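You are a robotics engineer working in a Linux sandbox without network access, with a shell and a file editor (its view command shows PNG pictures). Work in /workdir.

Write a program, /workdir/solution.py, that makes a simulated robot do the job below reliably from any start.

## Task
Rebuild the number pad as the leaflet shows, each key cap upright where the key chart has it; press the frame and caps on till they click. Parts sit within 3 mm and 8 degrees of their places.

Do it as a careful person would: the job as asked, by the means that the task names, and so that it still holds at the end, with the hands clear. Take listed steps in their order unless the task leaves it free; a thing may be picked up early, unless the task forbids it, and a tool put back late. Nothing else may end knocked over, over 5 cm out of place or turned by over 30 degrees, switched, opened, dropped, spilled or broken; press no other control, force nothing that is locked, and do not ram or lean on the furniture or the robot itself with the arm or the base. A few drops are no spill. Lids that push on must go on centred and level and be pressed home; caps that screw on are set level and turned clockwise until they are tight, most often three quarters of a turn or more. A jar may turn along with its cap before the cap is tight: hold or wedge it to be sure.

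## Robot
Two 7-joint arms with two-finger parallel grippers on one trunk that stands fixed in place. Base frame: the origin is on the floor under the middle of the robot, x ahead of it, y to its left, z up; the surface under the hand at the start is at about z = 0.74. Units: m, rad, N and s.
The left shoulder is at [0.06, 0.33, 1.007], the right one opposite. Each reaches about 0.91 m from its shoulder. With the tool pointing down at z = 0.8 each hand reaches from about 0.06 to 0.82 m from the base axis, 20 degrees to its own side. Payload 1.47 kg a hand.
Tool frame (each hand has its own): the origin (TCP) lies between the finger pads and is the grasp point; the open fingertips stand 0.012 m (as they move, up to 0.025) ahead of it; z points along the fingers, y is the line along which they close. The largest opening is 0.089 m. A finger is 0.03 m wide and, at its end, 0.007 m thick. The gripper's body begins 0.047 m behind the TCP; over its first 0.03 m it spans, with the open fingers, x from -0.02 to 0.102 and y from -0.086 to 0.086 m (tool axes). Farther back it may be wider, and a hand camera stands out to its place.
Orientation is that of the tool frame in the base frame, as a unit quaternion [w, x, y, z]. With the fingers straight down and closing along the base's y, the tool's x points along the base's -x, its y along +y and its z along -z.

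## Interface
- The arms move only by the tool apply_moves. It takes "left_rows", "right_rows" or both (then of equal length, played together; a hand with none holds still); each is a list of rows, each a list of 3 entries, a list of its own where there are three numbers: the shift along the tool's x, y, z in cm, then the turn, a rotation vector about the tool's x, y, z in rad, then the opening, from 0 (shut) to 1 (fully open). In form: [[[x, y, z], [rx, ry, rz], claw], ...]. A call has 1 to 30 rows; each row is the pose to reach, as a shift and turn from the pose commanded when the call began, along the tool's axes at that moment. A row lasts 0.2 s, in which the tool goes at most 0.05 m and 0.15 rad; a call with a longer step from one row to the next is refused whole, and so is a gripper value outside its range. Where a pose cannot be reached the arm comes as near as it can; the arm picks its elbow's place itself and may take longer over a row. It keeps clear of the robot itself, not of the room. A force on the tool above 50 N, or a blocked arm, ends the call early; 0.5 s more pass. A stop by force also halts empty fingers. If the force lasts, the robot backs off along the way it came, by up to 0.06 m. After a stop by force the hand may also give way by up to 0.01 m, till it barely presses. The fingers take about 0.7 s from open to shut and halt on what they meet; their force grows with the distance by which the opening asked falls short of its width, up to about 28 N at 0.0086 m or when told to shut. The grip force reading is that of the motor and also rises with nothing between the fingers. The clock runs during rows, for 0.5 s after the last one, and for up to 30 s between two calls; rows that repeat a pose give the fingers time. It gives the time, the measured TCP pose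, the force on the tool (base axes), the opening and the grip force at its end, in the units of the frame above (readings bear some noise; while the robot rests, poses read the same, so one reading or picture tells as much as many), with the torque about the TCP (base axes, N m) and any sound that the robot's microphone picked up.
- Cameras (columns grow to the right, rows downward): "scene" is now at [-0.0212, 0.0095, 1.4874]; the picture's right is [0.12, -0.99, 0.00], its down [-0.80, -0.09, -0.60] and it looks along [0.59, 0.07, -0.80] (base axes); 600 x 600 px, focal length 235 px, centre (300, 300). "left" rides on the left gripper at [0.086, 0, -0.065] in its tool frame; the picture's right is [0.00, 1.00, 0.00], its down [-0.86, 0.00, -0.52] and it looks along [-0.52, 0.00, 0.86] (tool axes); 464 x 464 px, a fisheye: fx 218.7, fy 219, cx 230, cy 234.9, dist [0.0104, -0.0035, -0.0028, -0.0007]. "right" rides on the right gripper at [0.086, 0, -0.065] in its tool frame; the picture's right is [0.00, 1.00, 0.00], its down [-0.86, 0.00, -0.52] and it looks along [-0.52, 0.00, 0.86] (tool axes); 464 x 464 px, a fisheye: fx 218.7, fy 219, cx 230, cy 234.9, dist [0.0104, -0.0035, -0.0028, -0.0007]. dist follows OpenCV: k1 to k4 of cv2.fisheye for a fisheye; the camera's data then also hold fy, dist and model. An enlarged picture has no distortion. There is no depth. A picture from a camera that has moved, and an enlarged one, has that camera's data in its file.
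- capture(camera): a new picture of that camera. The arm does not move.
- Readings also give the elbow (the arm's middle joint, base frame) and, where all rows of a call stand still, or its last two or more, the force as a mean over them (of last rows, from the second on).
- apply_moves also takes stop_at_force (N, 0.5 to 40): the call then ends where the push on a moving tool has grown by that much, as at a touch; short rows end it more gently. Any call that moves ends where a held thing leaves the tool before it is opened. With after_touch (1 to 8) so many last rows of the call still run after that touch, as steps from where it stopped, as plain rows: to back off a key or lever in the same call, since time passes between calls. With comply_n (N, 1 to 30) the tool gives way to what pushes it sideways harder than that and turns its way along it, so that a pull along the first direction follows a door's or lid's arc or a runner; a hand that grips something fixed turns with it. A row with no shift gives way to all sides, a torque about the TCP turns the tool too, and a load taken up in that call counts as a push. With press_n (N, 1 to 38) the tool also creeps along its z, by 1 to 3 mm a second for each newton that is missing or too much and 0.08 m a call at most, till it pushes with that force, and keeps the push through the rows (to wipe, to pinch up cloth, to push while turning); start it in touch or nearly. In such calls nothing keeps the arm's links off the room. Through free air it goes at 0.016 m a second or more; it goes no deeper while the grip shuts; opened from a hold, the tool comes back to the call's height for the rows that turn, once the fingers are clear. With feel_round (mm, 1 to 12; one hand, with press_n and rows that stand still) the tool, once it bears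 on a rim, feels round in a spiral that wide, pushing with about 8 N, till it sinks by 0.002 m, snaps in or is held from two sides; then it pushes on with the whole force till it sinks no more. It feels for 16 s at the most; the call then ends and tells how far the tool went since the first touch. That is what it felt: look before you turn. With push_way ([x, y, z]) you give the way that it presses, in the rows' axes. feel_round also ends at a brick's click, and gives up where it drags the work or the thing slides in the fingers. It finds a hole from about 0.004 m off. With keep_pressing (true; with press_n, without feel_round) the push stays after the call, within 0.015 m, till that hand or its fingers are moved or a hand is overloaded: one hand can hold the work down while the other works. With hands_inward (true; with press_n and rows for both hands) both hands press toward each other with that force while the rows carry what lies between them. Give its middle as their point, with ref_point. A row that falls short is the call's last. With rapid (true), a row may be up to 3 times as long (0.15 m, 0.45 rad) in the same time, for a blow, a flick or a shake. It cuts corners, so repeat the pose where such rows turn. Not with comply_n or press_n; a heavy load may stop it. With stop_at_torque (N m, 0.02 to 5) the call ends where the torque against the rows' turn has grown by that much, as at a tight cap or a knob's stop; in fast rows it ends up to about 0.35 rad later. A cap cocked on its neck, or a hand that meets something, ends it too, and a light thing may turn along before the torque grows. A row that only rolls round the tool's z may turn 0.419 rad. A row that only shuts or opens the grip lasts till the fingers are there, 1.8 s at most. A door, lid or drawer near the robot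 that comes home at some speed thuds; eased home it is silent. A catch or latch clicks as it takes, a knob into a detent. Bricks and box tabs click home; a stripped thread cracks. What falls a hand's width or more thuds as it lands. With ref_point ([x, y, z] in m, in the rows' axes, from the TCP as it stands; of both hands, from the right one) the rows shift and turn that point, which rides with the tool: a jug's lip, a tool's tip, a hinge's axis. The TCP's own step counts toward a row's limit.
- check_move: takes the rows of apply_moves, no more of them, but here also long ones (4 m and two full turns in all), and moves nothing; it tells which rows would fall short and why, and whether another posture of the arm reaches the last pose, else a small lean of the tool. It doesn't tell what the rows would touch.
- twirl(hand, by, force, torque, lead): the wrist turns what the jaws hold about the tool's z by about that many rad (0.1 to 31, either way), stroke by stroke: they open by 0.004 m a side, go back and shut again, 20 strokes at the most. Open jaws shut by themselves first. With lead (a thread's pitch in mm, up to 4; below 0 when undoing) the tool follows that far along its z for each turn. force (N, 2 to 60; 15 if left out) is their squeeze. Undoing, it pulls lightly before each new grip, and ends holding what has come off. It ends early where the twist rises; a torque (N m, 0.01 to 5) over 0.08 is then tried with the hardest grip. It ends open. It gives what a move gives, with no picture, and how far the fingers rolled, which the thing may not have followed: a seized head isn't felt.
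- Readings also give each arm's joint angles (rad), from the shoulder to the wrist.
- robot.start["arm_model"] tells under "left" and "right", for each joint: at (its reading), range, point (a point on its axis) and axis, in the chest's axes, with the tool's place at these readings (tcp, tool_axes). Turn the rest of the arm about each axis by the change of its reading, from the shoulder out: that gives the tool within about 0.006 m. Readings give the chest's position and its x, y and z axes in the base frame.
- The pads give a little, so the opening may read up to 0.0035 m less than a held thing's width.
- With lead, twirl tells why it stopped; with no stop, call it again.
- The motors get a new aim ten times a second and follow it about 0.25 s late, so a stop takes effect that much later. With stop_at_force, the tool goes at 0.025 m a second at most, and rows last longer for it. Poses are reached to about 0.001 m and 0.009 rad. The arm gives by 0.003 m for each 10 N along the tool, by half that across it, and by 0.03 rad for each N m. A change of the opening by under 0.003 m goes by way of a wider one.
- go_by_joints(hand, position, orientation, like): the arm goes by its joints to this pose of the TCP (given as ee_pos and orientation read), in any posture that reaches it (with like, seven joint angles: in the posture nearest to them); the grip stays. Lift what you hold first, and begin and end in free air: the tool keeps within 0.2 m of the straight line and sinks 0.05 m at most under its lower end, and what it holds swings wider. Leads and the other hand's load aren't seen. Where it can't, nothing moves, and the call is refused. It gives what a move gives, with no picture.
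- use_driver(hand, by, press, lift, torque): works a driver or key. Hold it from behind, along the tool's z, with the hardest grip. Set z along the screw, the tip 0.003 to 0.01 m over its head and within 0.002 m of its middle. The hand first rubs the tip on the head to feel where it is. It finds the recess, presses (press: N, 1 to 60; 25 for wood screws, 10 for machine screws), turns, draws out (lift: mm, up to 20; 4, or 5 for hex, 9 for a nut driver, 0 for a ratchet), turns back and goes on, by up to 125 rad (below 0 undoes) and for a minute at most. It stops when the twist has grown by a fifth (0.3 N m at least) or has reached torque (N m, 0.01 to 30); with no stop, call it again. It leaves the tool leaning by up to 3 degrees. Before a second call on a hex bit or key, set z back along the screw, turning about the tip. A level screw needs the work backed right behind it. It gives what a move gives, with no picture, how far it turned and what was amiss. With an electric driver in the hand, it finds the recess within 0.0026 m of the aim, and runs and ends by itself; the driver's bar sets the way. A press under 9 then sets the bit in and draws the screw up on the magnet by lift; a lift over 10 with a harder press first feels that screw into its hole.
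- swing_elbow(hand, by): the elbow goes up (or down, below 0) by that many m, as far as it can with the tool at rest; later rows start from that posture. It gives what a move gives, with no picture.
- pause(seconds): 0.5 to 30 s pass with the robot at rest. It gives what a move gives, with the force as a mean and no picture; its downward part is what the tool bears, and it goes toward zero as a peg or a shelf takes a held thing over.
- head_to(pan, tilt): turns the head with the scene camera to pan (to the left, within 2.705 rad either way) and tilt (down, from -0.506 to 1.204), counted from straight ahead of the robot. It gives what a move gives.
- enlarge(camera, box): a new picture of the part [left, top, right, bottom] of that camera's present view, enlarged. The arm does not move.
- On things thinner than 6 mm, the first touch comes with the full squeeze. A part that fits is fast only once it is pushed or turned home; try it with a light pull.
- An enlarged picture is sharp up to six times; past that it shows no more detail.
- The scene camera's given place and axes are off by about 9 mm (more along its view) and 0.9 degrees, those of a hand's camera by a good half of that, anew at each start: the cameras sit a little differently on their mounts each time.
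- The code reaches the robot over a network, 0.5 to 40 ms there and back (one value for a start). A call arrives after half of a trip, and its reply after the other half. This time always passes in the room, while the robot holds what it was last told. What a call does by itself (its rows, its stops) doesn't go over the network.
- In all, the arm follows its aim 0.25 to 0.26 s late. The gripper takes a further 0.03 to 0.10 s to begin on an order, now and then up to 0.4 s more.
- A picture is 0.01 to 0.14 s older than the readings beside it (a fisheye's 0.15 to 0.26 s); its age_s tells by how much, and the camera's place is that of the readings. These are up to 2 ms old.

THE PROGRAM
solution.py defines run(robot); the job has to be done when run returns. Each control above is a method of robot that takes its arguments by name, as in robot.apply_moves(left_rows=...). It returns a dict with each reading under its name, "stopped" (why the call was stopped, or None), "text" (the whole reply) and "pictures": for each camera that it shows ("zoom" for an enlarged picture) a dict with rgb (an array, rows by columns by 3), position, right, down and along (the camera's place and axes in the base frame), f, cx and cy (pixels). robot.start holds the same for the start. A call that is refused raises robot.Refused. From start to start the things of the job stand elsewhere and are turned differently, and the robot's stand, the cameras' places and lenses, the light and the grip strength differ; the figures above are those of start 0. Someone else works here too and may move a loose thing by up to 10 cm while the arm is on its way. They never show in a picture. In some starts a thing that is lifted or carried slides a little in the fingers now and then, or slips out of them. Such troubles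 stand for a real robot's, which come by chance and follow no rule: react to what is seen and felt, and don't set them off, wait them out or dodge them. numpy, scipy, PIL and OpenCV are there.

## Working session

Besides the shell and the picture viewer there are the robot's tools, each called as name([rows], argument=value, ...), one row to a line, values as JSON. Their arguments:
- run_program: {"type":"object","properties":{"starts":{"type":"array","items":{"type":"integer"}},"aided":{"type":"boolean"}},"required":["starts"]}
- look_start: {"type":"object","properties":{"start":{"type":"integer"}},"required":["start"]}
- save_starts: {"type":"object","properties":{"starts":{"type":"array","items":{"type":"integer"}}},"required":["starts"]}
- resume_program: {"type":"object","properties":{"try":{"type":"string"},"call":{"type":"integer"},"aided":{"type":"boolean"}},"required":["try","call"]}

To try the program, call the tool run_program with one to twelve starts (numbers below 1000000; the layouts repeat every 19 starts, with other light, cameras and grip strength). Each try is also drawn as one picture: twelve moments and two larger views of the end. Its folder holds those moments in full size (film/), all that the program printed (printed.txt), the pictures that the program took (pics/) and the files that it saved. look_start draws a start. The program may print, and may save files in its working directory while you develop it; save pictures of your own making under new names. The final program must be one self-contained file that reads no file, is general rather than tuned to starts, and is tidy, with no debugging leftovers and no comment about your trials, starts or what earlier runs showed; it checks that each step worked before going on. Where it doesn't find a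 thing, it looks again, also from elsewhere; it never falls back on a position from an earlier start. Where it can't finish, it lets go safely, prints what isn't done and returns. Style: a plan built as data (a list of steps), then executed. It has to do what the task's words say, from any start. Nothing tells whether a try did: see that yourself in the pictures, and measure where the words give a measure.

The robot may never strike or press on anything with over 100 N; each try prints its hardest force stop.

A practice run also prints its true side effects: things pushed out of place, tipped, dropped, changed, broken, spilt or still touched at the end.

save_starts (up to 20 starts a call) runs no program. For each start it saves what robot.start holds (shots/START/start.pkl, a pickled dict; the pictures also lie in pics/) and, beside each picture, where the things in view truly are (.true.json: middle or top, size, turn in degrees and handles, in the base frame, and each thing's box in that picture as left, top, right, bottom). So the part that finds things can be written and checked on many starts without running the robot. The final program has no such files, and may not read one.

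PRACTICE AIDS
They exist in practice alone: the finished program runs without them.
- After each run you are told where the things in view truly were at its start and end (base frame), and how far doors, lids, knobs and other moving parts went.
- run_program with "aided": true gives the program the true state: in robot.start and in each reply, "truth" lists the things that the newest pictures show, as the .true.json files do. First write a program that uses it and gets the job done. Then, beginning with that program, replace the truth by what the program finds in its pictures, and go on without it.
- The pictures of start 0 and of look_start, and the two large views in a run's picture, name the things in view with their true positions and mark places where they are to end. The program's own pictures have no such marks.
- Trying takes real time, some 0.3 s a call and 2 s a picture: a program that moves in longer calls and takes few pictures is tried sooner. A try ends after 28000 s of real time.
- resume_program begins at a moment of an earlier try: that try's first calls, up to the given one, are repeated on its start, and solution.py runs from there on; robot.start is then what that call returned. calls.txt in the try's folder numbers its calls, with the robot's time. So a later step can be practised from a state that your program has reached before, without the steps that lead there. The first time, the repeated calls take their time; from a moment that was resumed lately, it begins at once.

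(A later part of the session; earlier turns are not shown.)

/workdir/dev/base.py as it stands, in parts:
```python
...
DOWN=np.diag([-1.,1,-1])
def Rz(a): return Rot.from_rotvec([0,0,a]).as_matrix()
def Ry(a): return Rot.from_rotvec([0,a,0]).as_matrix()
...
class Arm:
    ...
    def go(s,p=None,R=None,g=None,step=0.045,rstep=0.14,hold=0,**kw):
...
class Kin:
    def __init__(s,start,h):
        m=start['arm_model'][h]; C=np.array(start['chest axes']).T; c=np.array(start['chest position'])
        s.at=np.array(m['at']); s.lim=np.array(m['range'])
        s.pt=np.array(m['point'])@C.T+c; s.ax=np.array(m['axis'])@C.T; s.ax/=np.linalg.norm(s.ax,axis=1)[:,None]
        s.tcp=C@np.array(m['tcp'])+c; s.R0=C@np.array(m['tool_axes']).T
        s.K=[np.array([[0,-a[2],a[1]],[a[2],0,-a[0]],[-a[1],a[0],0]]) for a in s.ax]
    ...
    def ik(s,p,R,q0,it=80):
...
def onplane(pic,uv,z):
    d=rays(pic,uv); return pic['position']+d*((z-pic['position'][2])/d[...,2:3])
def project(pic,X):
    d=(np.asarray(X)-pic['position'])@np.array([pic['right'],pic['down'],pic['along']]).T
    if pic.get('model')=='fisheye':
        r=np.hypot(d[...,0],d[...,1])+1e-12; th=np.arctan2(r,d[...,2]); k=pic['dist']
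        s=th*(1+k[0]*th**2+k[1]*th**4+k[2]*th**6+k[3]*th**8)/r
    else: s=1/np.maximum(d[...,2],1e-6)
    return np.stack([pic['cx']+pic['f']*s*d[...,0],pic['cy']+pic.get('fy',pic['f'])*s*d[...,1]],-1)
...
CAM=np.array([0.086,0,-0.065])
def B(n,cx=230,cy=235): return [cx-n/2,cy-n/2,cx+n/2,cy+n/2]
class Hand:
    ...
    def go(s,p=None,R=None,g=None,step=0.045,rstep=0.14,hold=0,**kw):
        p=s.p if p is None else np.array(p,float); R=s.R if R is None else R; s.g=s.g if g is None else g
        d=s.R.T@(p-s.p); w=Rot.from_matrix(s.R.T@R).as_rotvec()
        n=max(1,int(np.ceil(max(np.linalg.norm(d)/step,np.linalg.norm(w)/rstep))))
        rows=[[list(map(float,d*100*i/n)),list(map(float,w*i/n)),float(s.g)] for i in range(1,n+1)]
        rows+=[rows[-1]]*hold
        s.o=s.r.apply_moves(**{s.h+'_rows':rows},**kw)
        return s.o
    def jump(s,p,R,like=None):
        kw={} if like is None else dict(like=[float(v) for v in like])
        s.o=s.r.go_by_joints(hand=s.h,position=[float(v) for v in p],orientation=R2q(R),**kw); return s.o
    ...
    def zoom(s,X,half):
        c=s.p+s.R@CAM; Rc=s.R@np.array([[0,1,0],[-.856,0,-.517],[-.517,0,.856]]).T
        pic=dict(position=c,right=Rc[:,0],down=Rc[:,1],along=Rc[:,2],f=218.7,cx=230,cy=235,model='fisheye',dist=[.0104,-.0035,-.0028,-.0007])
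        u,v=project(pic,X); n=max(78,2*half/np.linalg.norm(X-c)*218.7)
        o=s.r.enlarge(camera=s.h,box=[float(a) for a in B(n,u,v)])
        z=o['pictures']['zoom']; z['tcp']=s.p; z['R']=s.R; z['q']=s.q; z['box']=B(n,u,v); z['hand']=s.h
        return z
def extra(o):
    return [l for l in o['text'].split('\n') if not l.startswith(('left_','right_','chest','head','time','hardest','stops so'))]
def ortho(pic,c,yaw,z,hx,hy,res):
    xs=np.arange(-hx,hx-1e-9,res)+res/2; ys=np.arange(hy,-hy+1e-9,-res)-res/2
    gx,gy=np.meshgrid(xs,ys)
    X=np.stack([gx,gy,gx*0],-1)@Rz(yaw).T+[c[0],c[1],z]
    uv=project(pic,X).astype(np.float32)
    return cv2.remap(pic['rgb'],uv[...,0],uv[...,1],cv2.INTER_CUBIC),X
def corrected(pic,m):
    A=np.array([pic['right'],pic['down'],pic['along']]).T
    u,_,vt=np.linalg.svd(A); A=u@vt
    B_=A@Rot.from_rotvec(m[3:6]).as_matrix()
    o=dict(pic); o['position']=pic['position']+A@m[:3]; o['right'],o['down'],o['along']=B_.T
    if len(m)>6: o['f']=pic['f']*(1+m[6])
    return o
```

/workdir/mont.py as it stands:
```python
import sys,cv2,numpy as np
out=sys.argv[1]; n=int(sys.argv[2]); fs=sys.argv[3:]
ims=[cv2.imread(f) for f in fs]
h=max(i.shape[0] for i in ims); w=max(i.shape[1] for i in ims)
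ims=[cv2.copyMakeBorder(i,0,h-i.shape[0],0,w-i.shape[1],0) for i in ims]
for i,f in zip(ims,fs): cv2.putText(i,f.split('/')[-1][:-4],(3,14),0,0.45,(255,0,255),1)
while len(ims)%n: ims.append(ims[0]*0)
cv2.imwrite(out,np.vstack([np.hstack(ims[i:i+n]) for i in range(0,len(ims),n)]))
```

View /tmp/m.png

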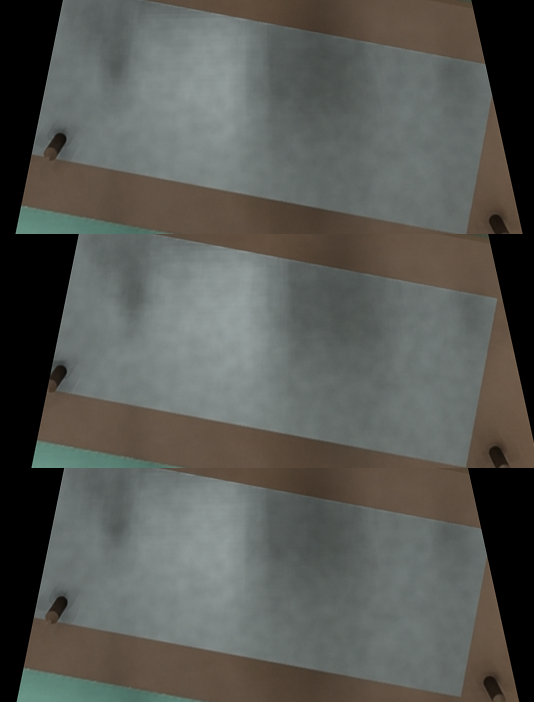

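```bash
cd /workdir; cat >> dev/base.py <<'E'
def sample(pic,X):
    uv=project(pic,X).astype(np.float32); sh=uv.shape[:-1]; u=uv.reshape(-1,sh[-1],2)
    if 'f32' not in pic: pic['f32']=pic['rgb'].astype(np.float32)
    v=cv2.remap(pic['f32'],u[...,0],u[...,1],cv2.INTER_CUBIC,borderMode=cv2.BORDER_CONSTANT,borderValue=(np.nan,)*3)
    return v.reshape(*sh,3)
def edges(pic,P,N,T,r,step=0.0001,width=0.001,sig=0.0003):
    from scipy import ndimage as ni
    s=np.arange(-r-3*sig,r+3*sig+1e-9,step); t=np.linspace(-width,width,5)
    X=P[:,None,None]+T[:,None,None]*t[None,:,None,None]+N[:,None,None]*s[None,None,:,None]
    v=sample(pic,X).mean(1); ok=np.isfinite(v).all((1,2)); v=np.nan_to_num(v)
    g=np.linalg.norm(ni.gaussian_filter1d(v,sig/step,axis=1,order=1,mode='nearest'),axis=2)
    k=int(round(3*sig/step)); i=g[:,k:-k].argmax(1)+k; a=np.arange(len(P))
    d=0.5*(g[a,i-1]-g[a,i+1])/np.minimum(g[a,i-1]-2*g[a,i]+g[a,i+1],-1e-9)
    return s[i]+np.clip(d,-1,1)*step,g[a,i]*ok
def rect(hx,hy,z,cx=0,cy=0,m=0.002,sp=0.004):
    P=[];N=[]
    for n,a,b in (((1,0),hx,hy),((-1,0),hx,hy),((0,1),hy,hx),((0,-1),hy,hx)):
        for t in np.linspace(-b+m,b-m,max(2,int(2*b/sp))):
            P.append([cx+n[0]*a-n[1]*t,cy+n[1]*a+n[0]*t,z]); N.append([*n,0])
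    return np.array(P),np.array(N,float)
E
cat > /tmp/a.py <<'E'
import sys; sys.path.insert(0,'/workdir'); sys.path.insert(0,'/workdir/dev')
from base import *
from scipy.optimize import least_squares
pics=pickle.load(open('runs/005_start0/cal.pkl','rb'))
m=np.array([2.25,-4.13,0.07,-7.5,-8.47,-18.06])*1e-3
x=np.array([0.614,0.051,np.radians(-101),0.027,0.07]);
for j,p in enumerate(pics):
    c=corrected(p,m)
    for r in (0.006,0.002,0.001):
        P,N=rect(x[3],x[4],0.7595); R=Rz(x[2]); W=P@R.T+[x[0],x[1],0]; n=N@R.T
        d,g=edges(c,W,n,np.cross([0,0,1],n),r); k=g>0.4
        J=np.c_[n[:,0],n[:,1],(np.cross([0,0,1],P@R.T)*n).sum(1),abs(N[:,0]),abs(N[:,1])]
        if j: J[:,3:]=0
        x=x+least_squares(lambda y:(J@y-d)[k]*1e3,np.zeros(5),loss='cauchy',f_scale=0.2).x
    if j==0: x0=x.copy(); p0=p; print(x0)
    print(np.array(p['cmd']).round(1),'tcp',(p0['R'].T@(p['tcp']-p0['tcp'])*1000).round(1),'cam',(p0['R'].T@(p['position']-p0['position'])*1000).round(1),'resid (tool xy)',(p0['R'].T@np.r_[(x-x0)[:2],0]*1000).round(2)[:2],round((x-x0)[2]*1000,1),round(np.median(abs(d[k]))*1000,2))
E
python3 /tmp/a.py
```

```text
[-1.471   0.4439 -1.7564  0.026   2.1873]
[0. 0. 0.] tcp [0. 0. 0.] cam [0. 0. 0.] resid (tool xy) [0. 0.] 0.0 0.01
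[0. 0. 0.] tcp [0. 0. 0.] cam [0. 0. 0.] resid (tool xy) [-0.34 -0.09] 0.2 0.01
[0. 0. 0.] tcp [0. 0. 0.] cam [0. 0. 0.] resid (tool xy) [-0.31 -0.07] 0.1 0.01
[0.3 0.  0. ] tcp [0. 0. 0.] cam [0. 0. 0.] resid (tool xy) [-0.34 -0.08] 0.2 0.01
[0.6 0.  0. ] tcp [0. 0. 0.] cam [0. 0. 0.] resid (tool xy) [-0.28 -0.07] 0.1 0.01
[0.9 0.  0. ] tcp [ 1.2 -0.2  0.1] cam [ 0.9 -0.3 -0.1] resid (tool xy) [-0.93 -0.34] 0.4 0.02
[1.2 0.  0. ] tcp [ 1.2 -0.2  0.2] cam [ 0.9 -0.3 -0. ] resid (tool xy) [-1.03 -0.37] 0.4 0.02
[1.5 0.  0. ] tcp [ 1.2 -0.2  0.2] cam [ 0.9 -0.3 -0. ] resid (tool xy) [-1.04 -0.37] 0.4 0.01
[1.8 0.  0. ] tcp [ 2.1 -0.5 -0. ] cam [ 2.1 -0.4 -0. ] resid (tool xy) [ 0.39 -0.07] -0.1 0.01
[1.5 0.  0. ] tcp [ 2.1 -0.5  0.1] cam [ 2.1 -0.4  0.1] resid (tool xy) [ 0.35 -0.09] -0.1 0.02
[1.2 0.  0. ] tcp [ 1.8 -0.2 -1. ] cam [ 1.9 -0.3 -1. ] resid (tool xy) [ 0.23 -0.02] -0.2 0.01
[0.9 0.  0. ] tcp [ 0.9 -0.2  0.2] cam [ 1.  -0.1  0.2] resid (tool xy) [-0.42  0.02] 0.3 0.01
[0.6 0.  0. ] tcp [ 0.9 -0.2 -0. ] cam [ 0.9 -0.1  0.1] resid (tool xy) [-0.9 -0.2] 0.5 0.03
[0.3 0.  0. ] tcp [ 0.9 -0.2  0.1] cam [ 0.9 -0.1  0.2] resid (tool xy) [-1.03 -0.26] 0.6 0.04
[-0.  0.  0.] tcp [ 0.9 -0.2 -0. ] cam [ 0.9 -0.1  0.1] resid (tool xy) [-0.94 -0.19] 0.5 0.02
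[-0.   0.3  0. ] tcp [ 0.4 -0.2  0.2] cam [0.3 0.1 0.1] resid (tool xy) [-0.12 -0.22] 0.4 0.06
[-0.   0.6  0. ] tcp [ 0.4 -0.1 -0.1] cam [ 0.4  0.1 -0.1] resid (tool xy) [-0.38 -0.05] 0.2 0.03
[-0.   0.9  0. ] tcp [ 0.5 -0.1 -0.1] cam [ 0.4  0.1 -0.1] resid (tool xy) [-0.4  -0.01] 0.2 0.02
[-0.   1.2  0. ] tcp [ 0.3  0.8 -0.1] cam [ 0.5  0.9 -0.1] resid (tool xy) [0.82 0.18] -0.4 0.01
[-0.   1.5  0. ] tcp [ 0.4  0.9 -0.2] cam [ 0.5  0.9 -0.2] resid (tool xy) [0.52 0.07] -0.3 0.01
[-0.   1.2  0. ] tcp [ 0.3  0.8 -0.2] cam [ 0.5  0.9 -0.2] resid (tool xy) [0.45 0.07] -0.2 0.01
[-0.   0.9  0. ] tcp [ 0.3  0.8 -0.2] cam [ 0.5  0.9 -0.2] resid (tool xy) [0.38 0.06] -0.2 0.01
[-0.   0.6  0. ] tcp [ 0.2 -0.3 -0.2] cam [ 0.5 -0.1 -0.1] resid (tool xy) [ 0.22 -0.17] 0.0 0.04
[-0.   0.3  0. ] tcp [ 0.2 -0.4 -0. ] cam [ 0.5 -0.1  0.1] resid (tool xy) [ 0.77 -0.08] -0.3 0.04
[-0. -0.  0.] tcp [ 0.2 -0.3 -0.1] cam [ 0.5 -0.1 -0. ] resid (tool xy) [ 0.86 -0.02] -0.3 0.03
[ 5. -0.  0.] tcp [ 5.4 -1.   0.1] cam [ 5.5 -0.9  0.2] resid (tool xy) [-1.08 -0.38] 0.6 0.03
[ 0. -0.  0.] tcp [ 0.1 -0.2  0.9] cam [ 0.3 -0.   1. ] resid (tool xy) [1.22 0.19] -0.6 0.04
[0. 5. 0.] tcp [ 0.6  4.8 -0. ] cam [ 0.5  4.9 -0.1] resid (tool xy) [-0.63 -0.28] 0.6 0.04
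[0. 0. 0.] tcp [ 0.4  0.3 -0. ] cam [0.4 0.6 0.1] resid (tool xy) [-0.26  0.03] -0.1 0.02
[ 0.  0. -5.] tcp [ 0.3  0.2 -5.1] cam [ 0.2  0.5 -5.1] resid (tool xy) [-0.23 -0.01] 0.1 0.05
[0. 0. 0.] tcp [1.  0.4 0.4] cam [1.1 0.4 0.3] resid (tool xy) [1.65 0.49] -1.0 0.03
[  0.   0. -30.] tcp [  1.1  -0.1 -28.6] cam [  1.3  -0.1 -28.6] resid (tool xy) [-0.29 -0.1 ] 0.5 0.03
[0. 0. 0.] tcp [ 1.4 -0.4  2.7] cam [ 1.4 -0.2  2.9] resid (tool xy) [ 0.91 -1.75] 0.1 0.07
[  0.   0. -30.] tcp [  1.2  -0.9 -28.7] cam [  1.4  -0.8 -28.7] resid (tool xy) [0.06 0.52] -0.1 0.05
[0. 0. 0.] tcp [ 0.7 -1.7  1.2] cam [ 0.6 -1.4  1.2] resid (tool xy) [-1.77 -1.18] 0.8 0.11
[20.  0.  0.] tcp [19.  -1.9  0.9] cam [19.  -1.8  0.9] resid (tool xy) [-1.18 -0.11] 0.8 0.01
[0. 0. 0.] tcp [-0.2 -1.5 -0.6] cam [-0.  -1.4 -0.6] resid (tool xy) [1.55 0.2 ] -1.0 0.02
[ 0. 20.  0.] tcp [-0.  18.7  1. ] cam [-0.  18.7  1.1] resid (tool xy) [-0.44  0.05] 0.6 0.04
[0. 0. 0.] tcp [-0.5  0.1 -0.3] cam [-0.6  0.1 -0.3] resid (tool xy) [ 1.17 -0.  ] -1.2 0.01
[  0.   0. -10.] tcp [  0.4  -0.9 -10.3] cam [  0.3  -0.7 -10.2] resid (tool xy) [0.97 0.31] -0.4 0.04
[0. 0. 0.] tcp [ 0.3 -0.6 -0. ] cam [ 0.1 -0.4  0.2] resid (tool xy) [ 0.07 -0.06] -0.1 0.02
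```

```bash
cd /workdir; sed -i 's/        if j: J\[:,3:\]=0/        J[:,4]=0; J[:,3]*=(j==0); k\&=N[:,1]>-0.5/; s/(J@y-d)\[k\]\*1e3,/np.r_[(J@y-d)[k]*1e3,y*0.1],/' /tmp/a.py; python3 /tmp/a.py
```

```text
[ 0.6099  0.0532 -1.7563  0.026   0.07  ]
[0. 0. 0.] tcp [0. 0. 0.] cam [0. 0. 0.] resid (tool xy) [0. 0.] 0.0 0.01
[0. 0. 0.] tcp [0. 0. 0.] cam [0. 0. 0.] resid (tool xy) [-0.03 -0.03] 0.1 0.01
[0. 0. 0.] tcp [0. 0. 0.] cam [0. 0. 0.] resid (tool xy) [-0.04 -0.02] 0.1 0.01
[0.3 0.  0. ] tcp [0. 0. 0.] cam [0. 0. 0.] resid (tool xy) [-0.04 -0.02] 0.1 0.01
[0.6 0.  0. ] tcp [0. 0. 0.] cam [0. 0. 0.] resid (tool xy) [-0.04 -0.03] 0.1 0.01
[0.9 0.  0. ] tcp [ 1.2 -0.2  0.1] cam [ 0.9 -0.3 -0.1] resid (tool xy) [-0.2  -0.21] 0.3 0.02
[1.2 0.  0. ] tcp [ 1.2 -0.2  0.2] cam [ 0.9 -0.3 -0. ] resid (tool xy) [-0.19 -0.21] 0.3 0.02
[1.5 0.  0. ] tcp [ 1.2 -0.2  0.2] cam [ 0.9 -0.3 -0. ] resid (tool xy) [-0.18 -0.21] 0.3 0.01
[1.8 0.  0. ] tcp [ 2.1 -0.5 -0. ] cam [ 2.1 -0.4 -0. ] resid (tool xy) [ 0.07 -0.13] -0.2 0.01
[1.5 0.  0. ] tcp [ 2.1 -0.5  0.1] cam [ 2.1 -0.4  0.1] resid (tool xy) [ 0.1  -0.13] -0.2 0.01
[1.2 0.  0. ] tcp [ 1.8 -0.2 -1. ] cam [ 1.9 -0.3 -1. ] resid (tool xy) [-0.22 -0.1 ] -0.3 0.01
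[0.9 0.  0. ] tcp [ 0.9 -0.2  0.2] cam [ 1.  -0.1  0.2] resid (tool xy) [0.06 0.11] 0.2 0.01
[0.6 0.  0. ] tcp [ 0.9 -0.2 -0. ] cam [ 0.9 -0.1  0.1] resid (tool xy) [ 0.05 -0.02] 0.4 0.03
[0.3 0.  0. ] tcp [ 0.9 -0.2  0.1] cam [ 0.9 -0.1  0.2] resid (tool xy) [ 0.1  -0.05] 0.5 0.04
[-0.  0.  0.] tcp [ 0.9 -0.2 -0. ] cam [ 0.9 -0.1  0.1] resid (tool xy) [ 0.01 -0.01] 0.4 0.03
[-0.   0.3  0. ] tcp [ 0.4 -0.2  0.2] cam [0.3 0.1 0.1] resid (tool xy) [ 0.73 -0.06] 0.3 0.06
[-0.   0.6  0. ] tcp [ 0.4 -0.1 -0.1] cam [ 0.4  0.1 -0.1] resid (tool xy) [0.03 0.03] 0.1 0.03
[-0.   0.9  0. ] tcp [ 0.5 -0.1 -0.1] cam [ 0.4  0.1 -0.1] resid (tool xy) [-0.01  0.06] 0.1 0.02
[-0.   1.2  0. ] tcp [ 0.3  0.8 -0.1] cam [ 0.5  0.9 -0.1] resid (tool xy) [-0.16  0.  ] -0.5 0.01
[-0.   1.5  0. ] tcp [ 0.4  0.9 -0.2] cam [ 0.5  0.9 -0.2] resid (tool xy) [-0.13 -0.05] -0.4 0.01
[-0.   1.2  0. ] tcp [ 0.3  0.8 -0.2] cam [ 0.5  0.9 -0.2] resid (tool xy) [-0.11 -0.03] -0.3 0.01
[-0.   0.9  0. ] tcp [ 0.3  0.8 -0.2] cam [ 0.5  0.9 -0.2] resid (tool xy) [-0.13 -0.03] -0.3 0.01
[-0.   0.6  0. ] tcp [ 0.2 -0.3 -0.2] cam [ 0.5 -0.1 -0.1] resid (tool xy) [ 0.22 -0.17] -0.1 0.03
[-0.   0.3  0. ] tcp [ 0.2 -0.4 -0. ] cam [ 0.5 -0.1  0.1] resid (tool xy) [ 0.2  -0.19] -0.3 0.04
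[-0. -0.  0.] tcp [ 0.2 -0.3 -0.1] cam [ 0.5 -0.1 -0. ] resid (tool xy) [ 0.13 -0.15] -0.4 0.03
[ 5. -0.  0.] tcp [ 5.4 -1.   0.1] cam [ 5.5 -0.9  0.2] resid (tool xy) [ 0.14 -0.16] 0.5 0.03
[ 0. -0.  0.] tcp [ 0.1 -0.2  0.9] cam [ 0.3 -0.   1. ] resid (tool xy) [-0.14 -0.06] -0.7 0.03
[0. 5. 0.] tcp [ 0.6  4.8 -0. ] cam [ 0.5  4.9 -0.1] resid (tool xy) [ 0.6  -0.05] 0.5 0.04
[0. 0. 0.] tcp [ 0.4  0.3 -0. ] cam [0.4 0.6 0.1] resid (tool xy) [-0.41 -0.  ] -0.1 0.02
[ 0.  0. -5.] tcp [ 0.3  0.2 -5.1] cam [ 0.2  0.5 -5.1] resid (tool xy) [-0.    0.03] 0.1 0.05
[0. 0. 0.] tcp [1.  0.4 0.4] cam [1.1 0.4 0.3] resid (tool xy) [-0.58  0.08] -1.1 0.03
[  0.   0. -30.] tcp [  1.1  -0.1 -28.6] cam [  1.3  -0.1 -28.6] resid (tool xy) [0.75 0.09] 0.4 0.02
[0. 0. 0.] tcp [ 1.4 -0.4  2.7] cam [ 1.4 -0.2  2.9] resid (tool xy) [ 1.16 -1.71] 0.1 0.07
[  0.   0. -30.] tcp [  1.2  -0.9 -28.7] cam [  1.4  -0.8 -28.7] resid (tool xy) [-0.26  0.46] -0.2 0.05
[0. 0. 0.] tcp [ 0.7 -1.7  1.2] cam [ 0.6 -1.4  1.2] resid (tool xy) [-0.13 -0.87] 0.7 0.11
[20.  0.  0.] tcp [19.  -1.9  0.9] cam [19.  -1.8  0.9] resid (tool xy) [0.42 0.18] 0.7 0.02
[0. 0. 0.] tcp [-0.2 -1.5 -0.6] cam [-0.  -1.4 -0.6] resid (tool xy) [-0.61 -0.2 ] -1.1 0.02
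[ 0. 20.  0.] tcp [-0.  18.7  1. ] cam [-0.  18.7  1.1] resid (tool xy) [0.74 0.27] 0.5 0.04
[0. 0. 0.] tcp [-0.5  0.1 -0.3] cam [-0.6  0.1 -0.3] resid (tool xy) [-1.4  -0.48] -1.3 0.01
[  0.   0. -10.] tcp [  0.4  -0.9 -10.3] cam [  0.3  -0.7 -10.2] resid (tool xy) [0.06 0.14] -0.4 0.04
[0. 0. 0.] tcp [ 0.3 -0.6 -0. ] cam [ 0.1 -0.4  0.2] resid (tool xy) [-0.27 -0.12] -0.2 0.02
```

```bash
cd /workdir; cp /tmp/a.py /tmp/resid.py; cat dev/base.py > solution.py; cat >> solution.py <<'E'
def run(robot):
    L=Hand(robot,'left')
    X=np.array([0.614,0.051,0.76]); pics=[]
    R=Rz(-np.pi/2)@DOWN
    p=X-R@np.array([-0.517,0,0.856])*0.17-R@CAM
    o=L.jump(p,R,L.k.ik(p,R,[1.1,1,-1.2,1.5,.7,1.3,1.45]))
    p0=L.p; R0=L.R; tot=np.zeros(3)
    def step(d,n=1):
        nonlocal tot
        tot=tot+d
        L.o=robot.apply_moves(left_rows=[[[float(v)/10*(i+1)/n for v in d],[0,0,0],1.0] for i in range(n)])
        s=[(R0.T@(L.p-p0)*1000-tot).round(1)]
        for i in range(3):
            L.o=robot.pause(seconds=0.5); s.append((R0.T@(L.p-p0)*1000-tot).round(1))
        print(d,n,*s)
        o=robot.enlarge(camera='left',box=B(200)); z=o['pictures']['zoom']; z['tcp']=L.p; z['R']=L.R; z['cmd']=tot.copy(); pics.append(z)
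    step([0,0,0])
    for n in (1,8):
      for d in ([5,0,0],[-5,0,0],[0,5,0],[0,-5,0],[0,0,-30],[0,0,30],[20,0,0],[-20,0,0],[0,20,0],[0,-20,0]): step(d,n)
    pickle.dump(pics,open('cal.pkl','wb'))
    L.go([0.35,0.2,0.85],R)
    for g in (1,0.7,0.45,0.3,0.2,0.1,0):
        L.go([0.35,0.2,0.775],R,g=g,hold=4)
        o=L.go([0.35,0.2,0.745],R,step=0.0012,stop_at_force=3)
        print(g,L.gap,L.p,L.F,extra(o),o['time'])
        o=L.o=robot.pause(seconds=0.5); print('    ',L.p,L.F)
        L.go([0.35,0.2,0.785],R)
        if g in (1,0.3,0): robot.enlarge(camera='left',box=B(200,230,290))
E
```

```text
(no output)
```

run_program(starts=[0])

```text
start 0: the program ran to its end; ended at 146 s after 138 calls; force stops 0; side effects: none; picture: runs/006_start0/film.png
truly, at the start (base frame, m): keypad case middle [0.614, 0.051, 0.753], turned -101.0 degrees; switch board middle [0.631, 0.184, 0.746], turned -85.0 degrees; top frame middle [0.549, 0.303, 0.752], turned 105.0 degrees; key cap middle [0.631, -0.082, 0.746], turned -151.0 degrees; key cap middle [0.376, 0.048, 0.746], turned -123.0 degrees; key cap middle [0.729, -0.062, 0.746], turned 35.0 degrees; key cap middle [0.441, -0.023, 0.746], turned 64.0 degrees; key cap middle [0.581, -0.043, 0.746], turned -78.0 degrees; key cap middle [0.746, 0.159, 0.746], turned 175.0 degrees; key cap middle [0.448, -0.167, 0.746], turned 141.0 degrees; key cap middle [0.701, -0.127, 0.746], turned -107.0 degrees; key cap middle [0.519, -0.158, 0.746], turned 81.0 degrees; key cap middle [0.684, -0.185, 0.746], turned 37.0 degrees; key cap middle [0.444, 0.059, 0.746], turned -155.0 degrees; key cap middle [0.467, 0.178, 0.746], turned -4.0 degrees; key cap middle [0.584, -0.123, 0.746], turned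 78.0 degrees
truly, at the end (base frame, m): keypad case middle [0.614, 0.051, 0.753], turned -101.0 degrees; switch board middle [0.631, 0.184, 0.746], turned -85.0 degrees; top frame middle [0.549, 0.303, 0.752], turned 105.0 degrees; key cap middle [0.631, -0.082, 0.746], turned -151.0 degrees; key cap middle [0.376, 0.048, 0.746], turned -123.0 degrees; key cap middle [0.729, -0.062, 0.746], turned 35.0 degrees; key cap middle [0.441, -0.023, 0.746], turned 64.0 degrees; key cap middle [0.581, -0.043, 0.746], turned -78.0 degrees; key cap middle [0.746, 0.159, 0.746], turned 175.0 degrees; key cap middle [0.448, -0.167, 0.746], turned 141.0 degrees; key cap middle [0.701, -0.127, 0.746], turned -107.0 degrees; key cap middle [0.519, -0.158, 0.746], turned 81.0 degrees; key cap middle [0.684, -0.185, 0.746], turned 37.0 degrees; key cap middle [0.444, 0.059, 0.746], turned -155.0 degrees; key cap middle [0.467, 0.178, 0.746], turned -4.0 degrees; key cap middle [0.584, -0.123, 0.746], turned 78.0 degrees
.1] [-0.7  0.4  0.1]
[0, 20, 0] 8 [ 0.4 -0.8  0.9] [ 0.3 -0.9  0.7] [ 0.3 -0.9  0.7] [ 0.3 -0.9  0.7]
[0, -20, 0] 8 [-0.6  0.5  0.1] [-0.6  0.7  0.2] [-0.6  0.7  0.2] [-0.6  0.7  0.2]
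1 0.0884 [0.3502 0.2014 0.7526] [-0.2  0.3  1.2] ["left joints allow a turn about the tool's z of: [4.887, -1.92]", "stopped in row 22 (left hand): the force on the tool changed by as much as was asked; the commanded pose now lies on the row's line, as far along as the tool got"] 107.6
     [0.3502 0.2014 0.7526] [-0.5  0.3  0.4]
0.7 0.0619 [0.351  0.1998 0.7607] [0.4 0.2 0.7] ["left joints allow a turn about the tool's z of: [4.887, -1.92]", "stopped in row 15 (left hand): the force on the tool changed by as much as was asked; the commanded pose now lies on the row's line, as far along as the tool got"] 114.5
     [0.351  0.1998 0.7607] [ 0.2 -0.4  0.3]
0.45 0.0399 [0.35   0.2004 0.7642] [-0.6 -0.5  1. ] ["left joints allow a turn about the tool's z of: [4.887, -1.92]", "stopped in row 11 (left hand): the force on the tool changed by as much as was asked; the commanded pose now lies on the row's line, as far along as the tool got"] 120.5
     [0.35   0.2005 0.7642] [-0.4 -1.2  0.5]
0.3 0.0267 [0.3507 0.1993 0.7651] [0.7 0.  0. ] ["left joints allow a turn about the tool's z of: [4.887, -1.92]", "stopped in row 11 (left hand): the force on the tool changed by as much as was asked; the commanded pose now lies on the row's line, as far along as the tool got"] 126.5
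     [0.3507 0.1993 0.7651] [-0.4 -1.1 -0.4]
0.2 0.018 [0.3514 0.1995 0.7654] [-0.5  0.   0.3] ["left joints allow a turn about the tool's z of: [4.887, -1.92]", "stopped in row 11 (left hand): the force on the tool changed by as much as was asked; the commanded pose now lies on the row's line, as far along as the tool got"] 132.4
     [0.3513 0.1997 0.7654] [1.1 0.1 0.5]
0.1 0.0082 [0.3504 0.2005 0.765 ] [-0.3  0.3  1.7] ["left joints allow a turn about the tool's z of: [4.887, -1.92]", "stopped in row 10 (left hand): the force on the tool changed by as much as was asked; the commanded pose now lies on the row's line, as far along as the tool got"] 138.2
     [0.3505 0.2006 0.7651] [0.4 0.  0.2]
0 0.0 [0.351  0.2001 0.7642] [0.8 0.2 0.7] ["left joints allow a turn about the tool's z of: [4.887, -1.92]", "stopped in row 11 (left hand): the force on the tool changed by as much as was asked; the commanded pose now lies on the row's line, as far along as the tool got"] 144.2
     [0.351  0.2002 0.7642] [-0.1 -0.1  0.1]
```

```bash
cd /workdir; head -21 runs/006_start0/printed.txt; sed 's/005_start0/006_start0/' /tmp/resid.py > /tmp/a.py; python3 /tmp/a.py | cut -d'r' -f2-; python3 mont.py /tmp/m.png 3 $(ls runs/006_start0/pics/*zoom.png | tail -3)
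```

```text
[0, 0, 0] 1 [-0.3  0.  -0.1] [-0.3  0.  -0.1] [-0.3  0.  -0.1] [-0.3  0.  -0.1]
[5, 0, 0] 1 [-0.3  0.8 -0.2] [-0.5  0.8 -0.1] [-0.5  0.8 -0.1] [-0.4  0.8 -0.1]
[-5, 0, 0] 1 [-0.7 -0.3  1.1] [-0.6 -0.2  0.7] [-0.6 -0.2  0.8] [-0.7 -0.2  0.8]
[0, 5, 0] 1 [-1.1  0.   0.3] [-1.1 -0.2  0.2] [-1.1 -0.1  0.2] [-1.1 -0.1  0.2]
[0, -5, 0] 1 [-1.1 -0.8 -0.4] [-0.6 -0.8  0.1] [-0.6 -0.8  0.1] [-0.6 -0.8  0. ]
[0, 0, -30] 1 [0.  0.2 0.8] [-0.3  0.1  1. ] [-0.3  0.1  1. ] [-0.3  0.1  1. ]
[0, 0, 30] 1 [ 0.2  0.8 -0.9] [-0.3  0.9 -0.9] [-0.3  0.9 -0.9] [-0.3  0.9 -0.9]
[20, 0, 0] 1 [-0.8  0.7 -0.9] [-0.9  0.7 -0.7] [-0.8  0.7 -0.8] [-0.8  0.7 -0.8]
[-20, 0, 0] 1 [-0.5 -0.1 -0.5] [-0.5 -0.1 -0.5] [-0.6 -0.2 -0.5] [-0.6 -0.1 -0.5]
[0, 20, 0] 1 [-0.8  0.1 -1.5] [-0.  -0.2 -0.9] [-0.  -0.2 -0.9] [-0.  -0.2 -0.9]
[0, -20, 0] 1 [ 1.4  0.  -1.2] [ 0.8  0.3 -1. ] [ 0.8  0.3 -1. ] [ 0.8  0.3 -1. ]
[5, 0, 0] 8 [-0.2 -0.6 -0.4] [-0.3 -0.6 -0.5] [-0.3 -0.6 -0.5] [-0.3 -0.6 -0.5]
[-5, 0, 0] 8 [-0.3 -0.8  0.4] [-0.3 -0.8  0.4] [-0.3 -0.8  0.4] [-0.3 -0.8  0.4]
[0, 5, 0] 8 [ 0.1 -0.2  0.1] [-0.1 -0.2  0.1] [-0.1 -0.2  0.1] [-0.1 -0.2  0. ]
[0, -5, 0] 8 [-0.2 -0.1  0.2] [-0.2 -0.1  0.4] [-0.2 -0.1  0.3] [-0.2 -0.1  0.4]
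[0, 0, -30] 8 [-0.5 -0.2 -0.3] [-0.5 -0.2  0. ] [-0.5 -0.2  0. ] [-0.5 -0.2  0. ]
[0, 0, 30] 8 [-0.6 -0.4  0. ] [-0.6 -0.4 -0.3] [-0.6 -0.4 -0.3] [-0.6 -0.4 -0.3]
[20, 0, 0] 8 [-0.6 -0.1 -0.5] [-0.7 -0.1 -0.3] [-0.7 -0.1 -0.4] [-0.7 -0.1 -0.4]
[-20, 0, 0] 8 [-0.7  0.4  0.2] [-0.7  0.4  0.1] [-0.7  0.4  0.1] [-0.7  0.4  0.1]
[0, 20, 0] 8 [ 0.4 -0.8  0.9] [ 0.3 -0.9  0.7] [ 0.3 -0.9  0.7] [ 0.3 -0.9  0.7]
[0, -20, 0] 8 [-0.6  0.5  0.1] [-0.6  0.7  0.2] [-0.6  0.7  0.2] [-0.6  0.7  0.2]
[ 0.6098  0.0533 -1.7563  0.0259  0.07  ]
esid (tool xy) [0. 0.] 0.0 0.02
esid (tool xy) [ 0.22 -0.19] 0.0 0.01
esid (tool xy) [ 0.32 -0.08] -0.0 0.02
esid (tool xy) [ 0.04 -0.  ] 0.1 0.02
esid (tool xy) [ 0.06 -0.16] -0.2 0.02
esid (tool xy) [-0.21 -0.08] -0.3 0.01
esid (tool xy) [0.11 0.09] 0.1 0.02
esid (tool xy) [-0.14 -0.04] -0.0 0.04
esid (tool xy) [0.15 0.06] -0.1 0.02
esid (tool xy) [0.15 0.02] 0.1 0.01
esid (tool xy) [0.16 0.06] 0.1 0.01
esid (tool xy) [0.14 0.06] -0.2 0.01
esid (tool xy) [-0.11  0.06] -0.3 0.02
esid (tool xy) [-0.11  0.16] -0.3 0.04
esid (tool xy) [0.03 0.03] -0.2 0.02
esid (tool xy) [-0.17  0.09] -0.5 0.03
esid (tool xy) [-0.05 -0.01] 0.1 0.01
esid (tool xy) [-0.11  0.09] 0.1 0.05
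esid (tool xy) [-0.08  0.09] -0.0 0.02
esid (tool xy) [0.19 0.17] -0.2 0.01
esid (tool xy) [0.05 0.19] -0.2 0.02
```

View /tmp/m.png

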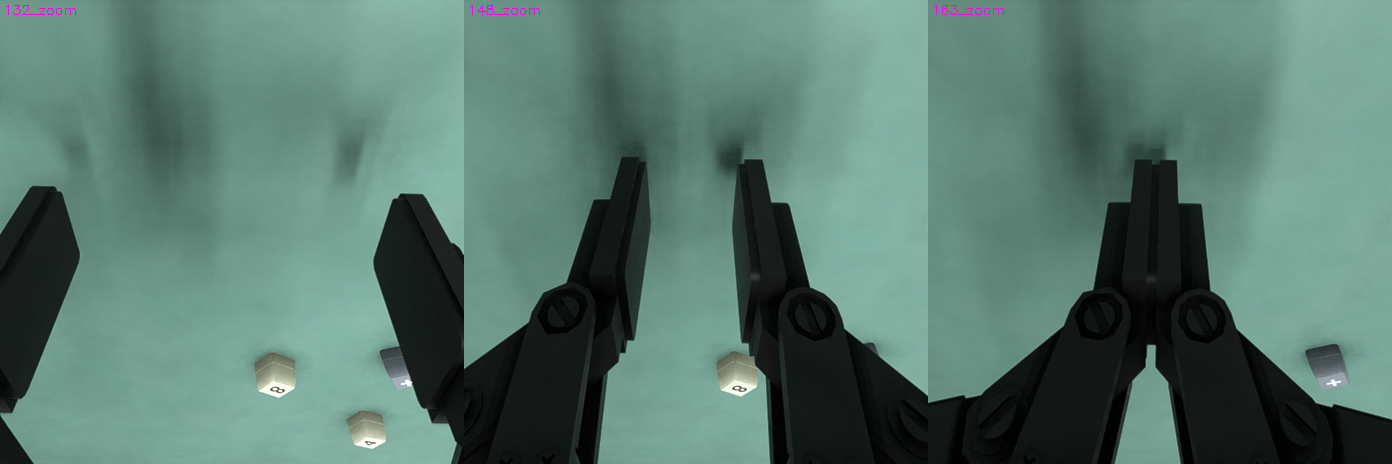

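```bash
cd /workdir; cat dev/base.py > solution.py; cat >> solution.py <<'E'
def run(robot):
    L=Hand(robot,'left'); Q=Hand(robot,'right')
    R=Rz(0.5)@DOWN; p=np.array([0.3,-0.28,1.05])
    Q.jump(p,R,Q.k.ik(p,R,[-1,-0.8,0.75,2.17,0.5,1.6,2.7]))
    pics=[]
    for yaw,tilt,dist in [(0.6,0,.19),(1.5,0.2,.2),(2.3,0,.22),(3.1,0.3,.2),(-2.3,0,.19),(-1.5,0.4,.24),(-1.0,0,.19),(-0.6,0.45,.28)]:
      for name,X,half in (('case',[0.614,0.051,0.76],0.11),('board',[0.631,0.184,0.75],0.095),('frame',[0.549,0.303,0.75],0.11),('cap',[0.444,0.059,0.75],0.02),('cap2',[0.441,-0.023,0.75],0.02)):
        X=np.array(X); d=dist if name[:3]!='cap' else dist-0.04
        R=Rz(yaw)@Ry(tilt)@DOWN
        p=X-R@np.array([-0.517,0,0.856])*d-R@CAM
        like=L.k.ik(p,R,L.q)
        if like is None: print('no ik',name,yaw); continue
        try: o=L.jump(p,R,like)
        except robot.Refused as e: print('refused',like,e); continue
        L.o=robot.pause(seconds=1.0)
        z=L.zoom(X,half); z['name']=name; pics.append(z)
    pickle.dump(pics,open('cal.pkl','wb'))
E
```

```text
(no output)
```

run_program(starts=[0])

```text
start 0: the program ran to its end; ended at 123 s after 115 calls; force stops 0; side effects: none; picture: runs/007_start0/film.png
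truly, at the start (base frame, m): keypad case middle [0.614, 0.051, 0.753], turned -101.0 degrees; switch board middle [0.631, 0.184, 0.746], turned -85.0 degrees; top frame middle [0.549, 0.303, 0.752], turned 105.0 degrees; key cap middle [0.631, -0.082, 0.746], turned -151.0 degrees; key cap middle [0.376, 0.048, 0.746], turned -123.0 degrees; key cap middle [0.729, -0.062, 0.746], turned 35.0 degrees; key cap middle [0.441, -0.023, 0.746], turned 64.0 degrees; key cap middle [0.581, -0.043, 0.746], turned -78.0 degrees; key cap middle [0.746, 0.159, 0.746], turned 175.0 degrees; key cap middle [0.448, -0.167, 0.746], turned 141.0 degrees; key cap middle [0.701, -0.127, 0.746], turned -107.0 degrees; key cap middle [0.519, -0.158, 0.746], turned 81.0 degrees; key cap middle [0.684, -0.185, 0.746], turned 37.0 degrees; key cap middle [0.444, 0.059, 0.746], turned -155.0 degrees; key cap middle [0.467, 0.178, 0.746], turned -4.0 degrees; key cap middle [0.584, -0.123, 0.746], turned 78.0 degrees
truly, at the end (base frame, m): keypad case middle [0.614, 0.051, 0.753], turned -101.0 degrees; switch board middle [0.631, 0.184, 0.746], turned -85.0 degrees; top frame middle [0.549, 0.303, 0.752], turned 105.0 degrees; key cap middle [0.631, -0.082, 0.746], turned -151.0 degrees; key cap middle [0.376, 0.048, 0.746], turned -123.0 degrees; key cap middle [0.441, -0.023, 0.746], turned 64.0 degrees; key cap middle [0.581, -0.043, 0.746], turned -78.0 degrees; key cap middle [0.746, 0.159, 0.746], turned 175.0 degrees; key cap middle [0.448, -0.167, 0.746], turned 141.0 degrees; key cap middle [0.701, -0.127, 0.746], turned -107.0 degrees; key cap middle [0.519, -0.158, 0.746], turned 81.0 degrees; key cap middle [0.684, -0.185, 0.746], turned 37.0 degrees; key cap middle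 [0.444, 0.059, 0.746], turned -155.0 degrees; key cap middle [0.467, 0.178, 0.746], turned -4.0 degrees; key cap middle [0.584, -0.123, 0.746], turned 78.0 degrees; key chart middle [0.835, -0.2, 0.873], turned -97.0 degrees
no ik case -0.6
no ik board -0.6
```

```bash
cd /workdir; cat > /tmp/ba.py <<'E'
import sys; sys.path.insert(0,'/workdir'); sys.path.insert(0,'/workdir/dev')
from base import *
from scipy.optimize import least_squares
allp=pickle.load(open('runs/007_start0/cal.pkl','rb'))
pics=[p for p in allp if p['name']=='case']
m0=np.array([2.25,-4.13,0.07,-7.5,-8.47,-18.06,0])*1e-3
x=np.r_[m0,0.610,0.053,np.radians(-100.6),0.026,0.07,0.7595]
for r in (0.005,0.003,0.0015,0.001):
    obs=[]
    for p in pics:
        c=corrected(p,x[:7]); P,N=rect(x[10],x[11],x[12]); R=Rz(x[9]); W=P@R.T+[x[7],x[8],0]; n=N@R.T
        d,g=edges(c,W,n,np.cross([0,0,1],n),r); k=g>0.4
        obs.append((project(c,W+n*d[:,None])[k],N[k]))
    def res(x):
        out=[]
        for p,(uv,N) in zip(pics,obs):
            c=corrected(p,x[:7]); L=(onplane(c,uv,x[12])-[x[7],x[8],0])@Rz(x[9])
            out.append(((L*N).sum(1)-abs(N[:,0])*x[10]-abs(N[:,1])*x[11])*1000)
        return out
    s=least_squares(lambda x:np.r_[np.concatenate(res(x)),x[6]*FW] if (FW:=float(sys.argv[1])) else np.concatenate(res(x)),x,loss='cauchy',f_scale=0.25,x_scale=1e-3); x=s.x
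print(x[:7]*1000,x[7:9],np.degrees(x[9]),x[10:]*1000)
for r,(uv,N) in zip(res(x),obs): print(len(r),[round(float(np.median(r[(N@n)>.5])),2) if ((N@n)>.5).any() else None for n in ([1,0,0],[-1,0,0],[0,1,0],[0,-1,0])])
pickle.dump(x,open('/tmp/x.pkl','wb'))
E
python3 /tmp/ba.py 0; python3 /tmp/ba.py 1e5
```

```text
[  1.0832  -2.0323  -1.9306   2.3759  -3.0512 -20.2881  -7.1906] [0.6119 0.0526] -100.4942915348497 [ 26.3653  68.864  759.457 ]
94 [0.02, 0.05, 0.08, -0.02]
94 [0.05, -0.11, -0.16, 0.15]
94 [-0.09, 0.05, -0.06, 0.0]
94 [0.02, 0.09, 0.1, -0.07]
94 [-0.0, -0.0, 0.03, 0.14]
94 [0.06, -0.06, 0.07, -0.03]
94 [-0.11, -0.0, -0.07, -0.1]
[  0.9724  -2.1581  -1.6965   1.803   -2.5514 -21.3787  -0.    ] [0.6119 0.0526] -100.42479349775238 [ 26.1621  68.3349 759.3515]
94 [0.02, 0.05, 0.06, 0.02]
94 [0.05, -0.11, -0.18, 0.12]
94 [-0.11, 0.07, -0.04, -0.0]
94 [0.02, 0.08, 0.12, -0.1]
94 [0.01, -0.01, 0.04, 0.12]
94 [0.06, -0.07, 0.09, -0.05]
94 [-0.11, -0.01, -0.13, -0.06]
```

```bash
cd /workdir; cat > /tmp/a.py <<'E'
import sys; sys.path.insert(0,'/workdir'); sys.path.insert(0,'/workdir/dev')
from base import *
allp=pickle.load(open('runs/007_start0/cal.pkl','rb')); x=pickle.load(open('/tmp/x.pkl','rb'))
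def stack(name,c,yaw,z,hx=0.05,hy=0.1,res=0.0002):
    ims=[ortho(corrected(p,x[:7]),c,yaw,z,hx,hy,res)[0] for p in allp if p['name']==name]
    return np.median(ims,axis=0).astype(np.uint8),ims
a=[stack('case',x[7:9],x[9],0.7594)[0],stack('case',x[7:9],x[9],0.7655)[0],stack('frame',[0.549,0.303],np.radians(105),0.752)[0],stack('frame',[0.549,0.303],np.radians(105),0.764)[0]]
cv2.imwrite('/tmp/m.png',np.hstack(a)[...,::-1])
cv2.imwrite('/tmp/m2.png',np.vstack([np.hstack([cv2.resize(p['rgb'],(232,232),interpolation=cv2.INTER_AREA) for p in allp if p['name']==n]) for n in('cap','cap2')])[...,::-1])
E
python3 /tmp/a.py
```

```text
(no output)
```

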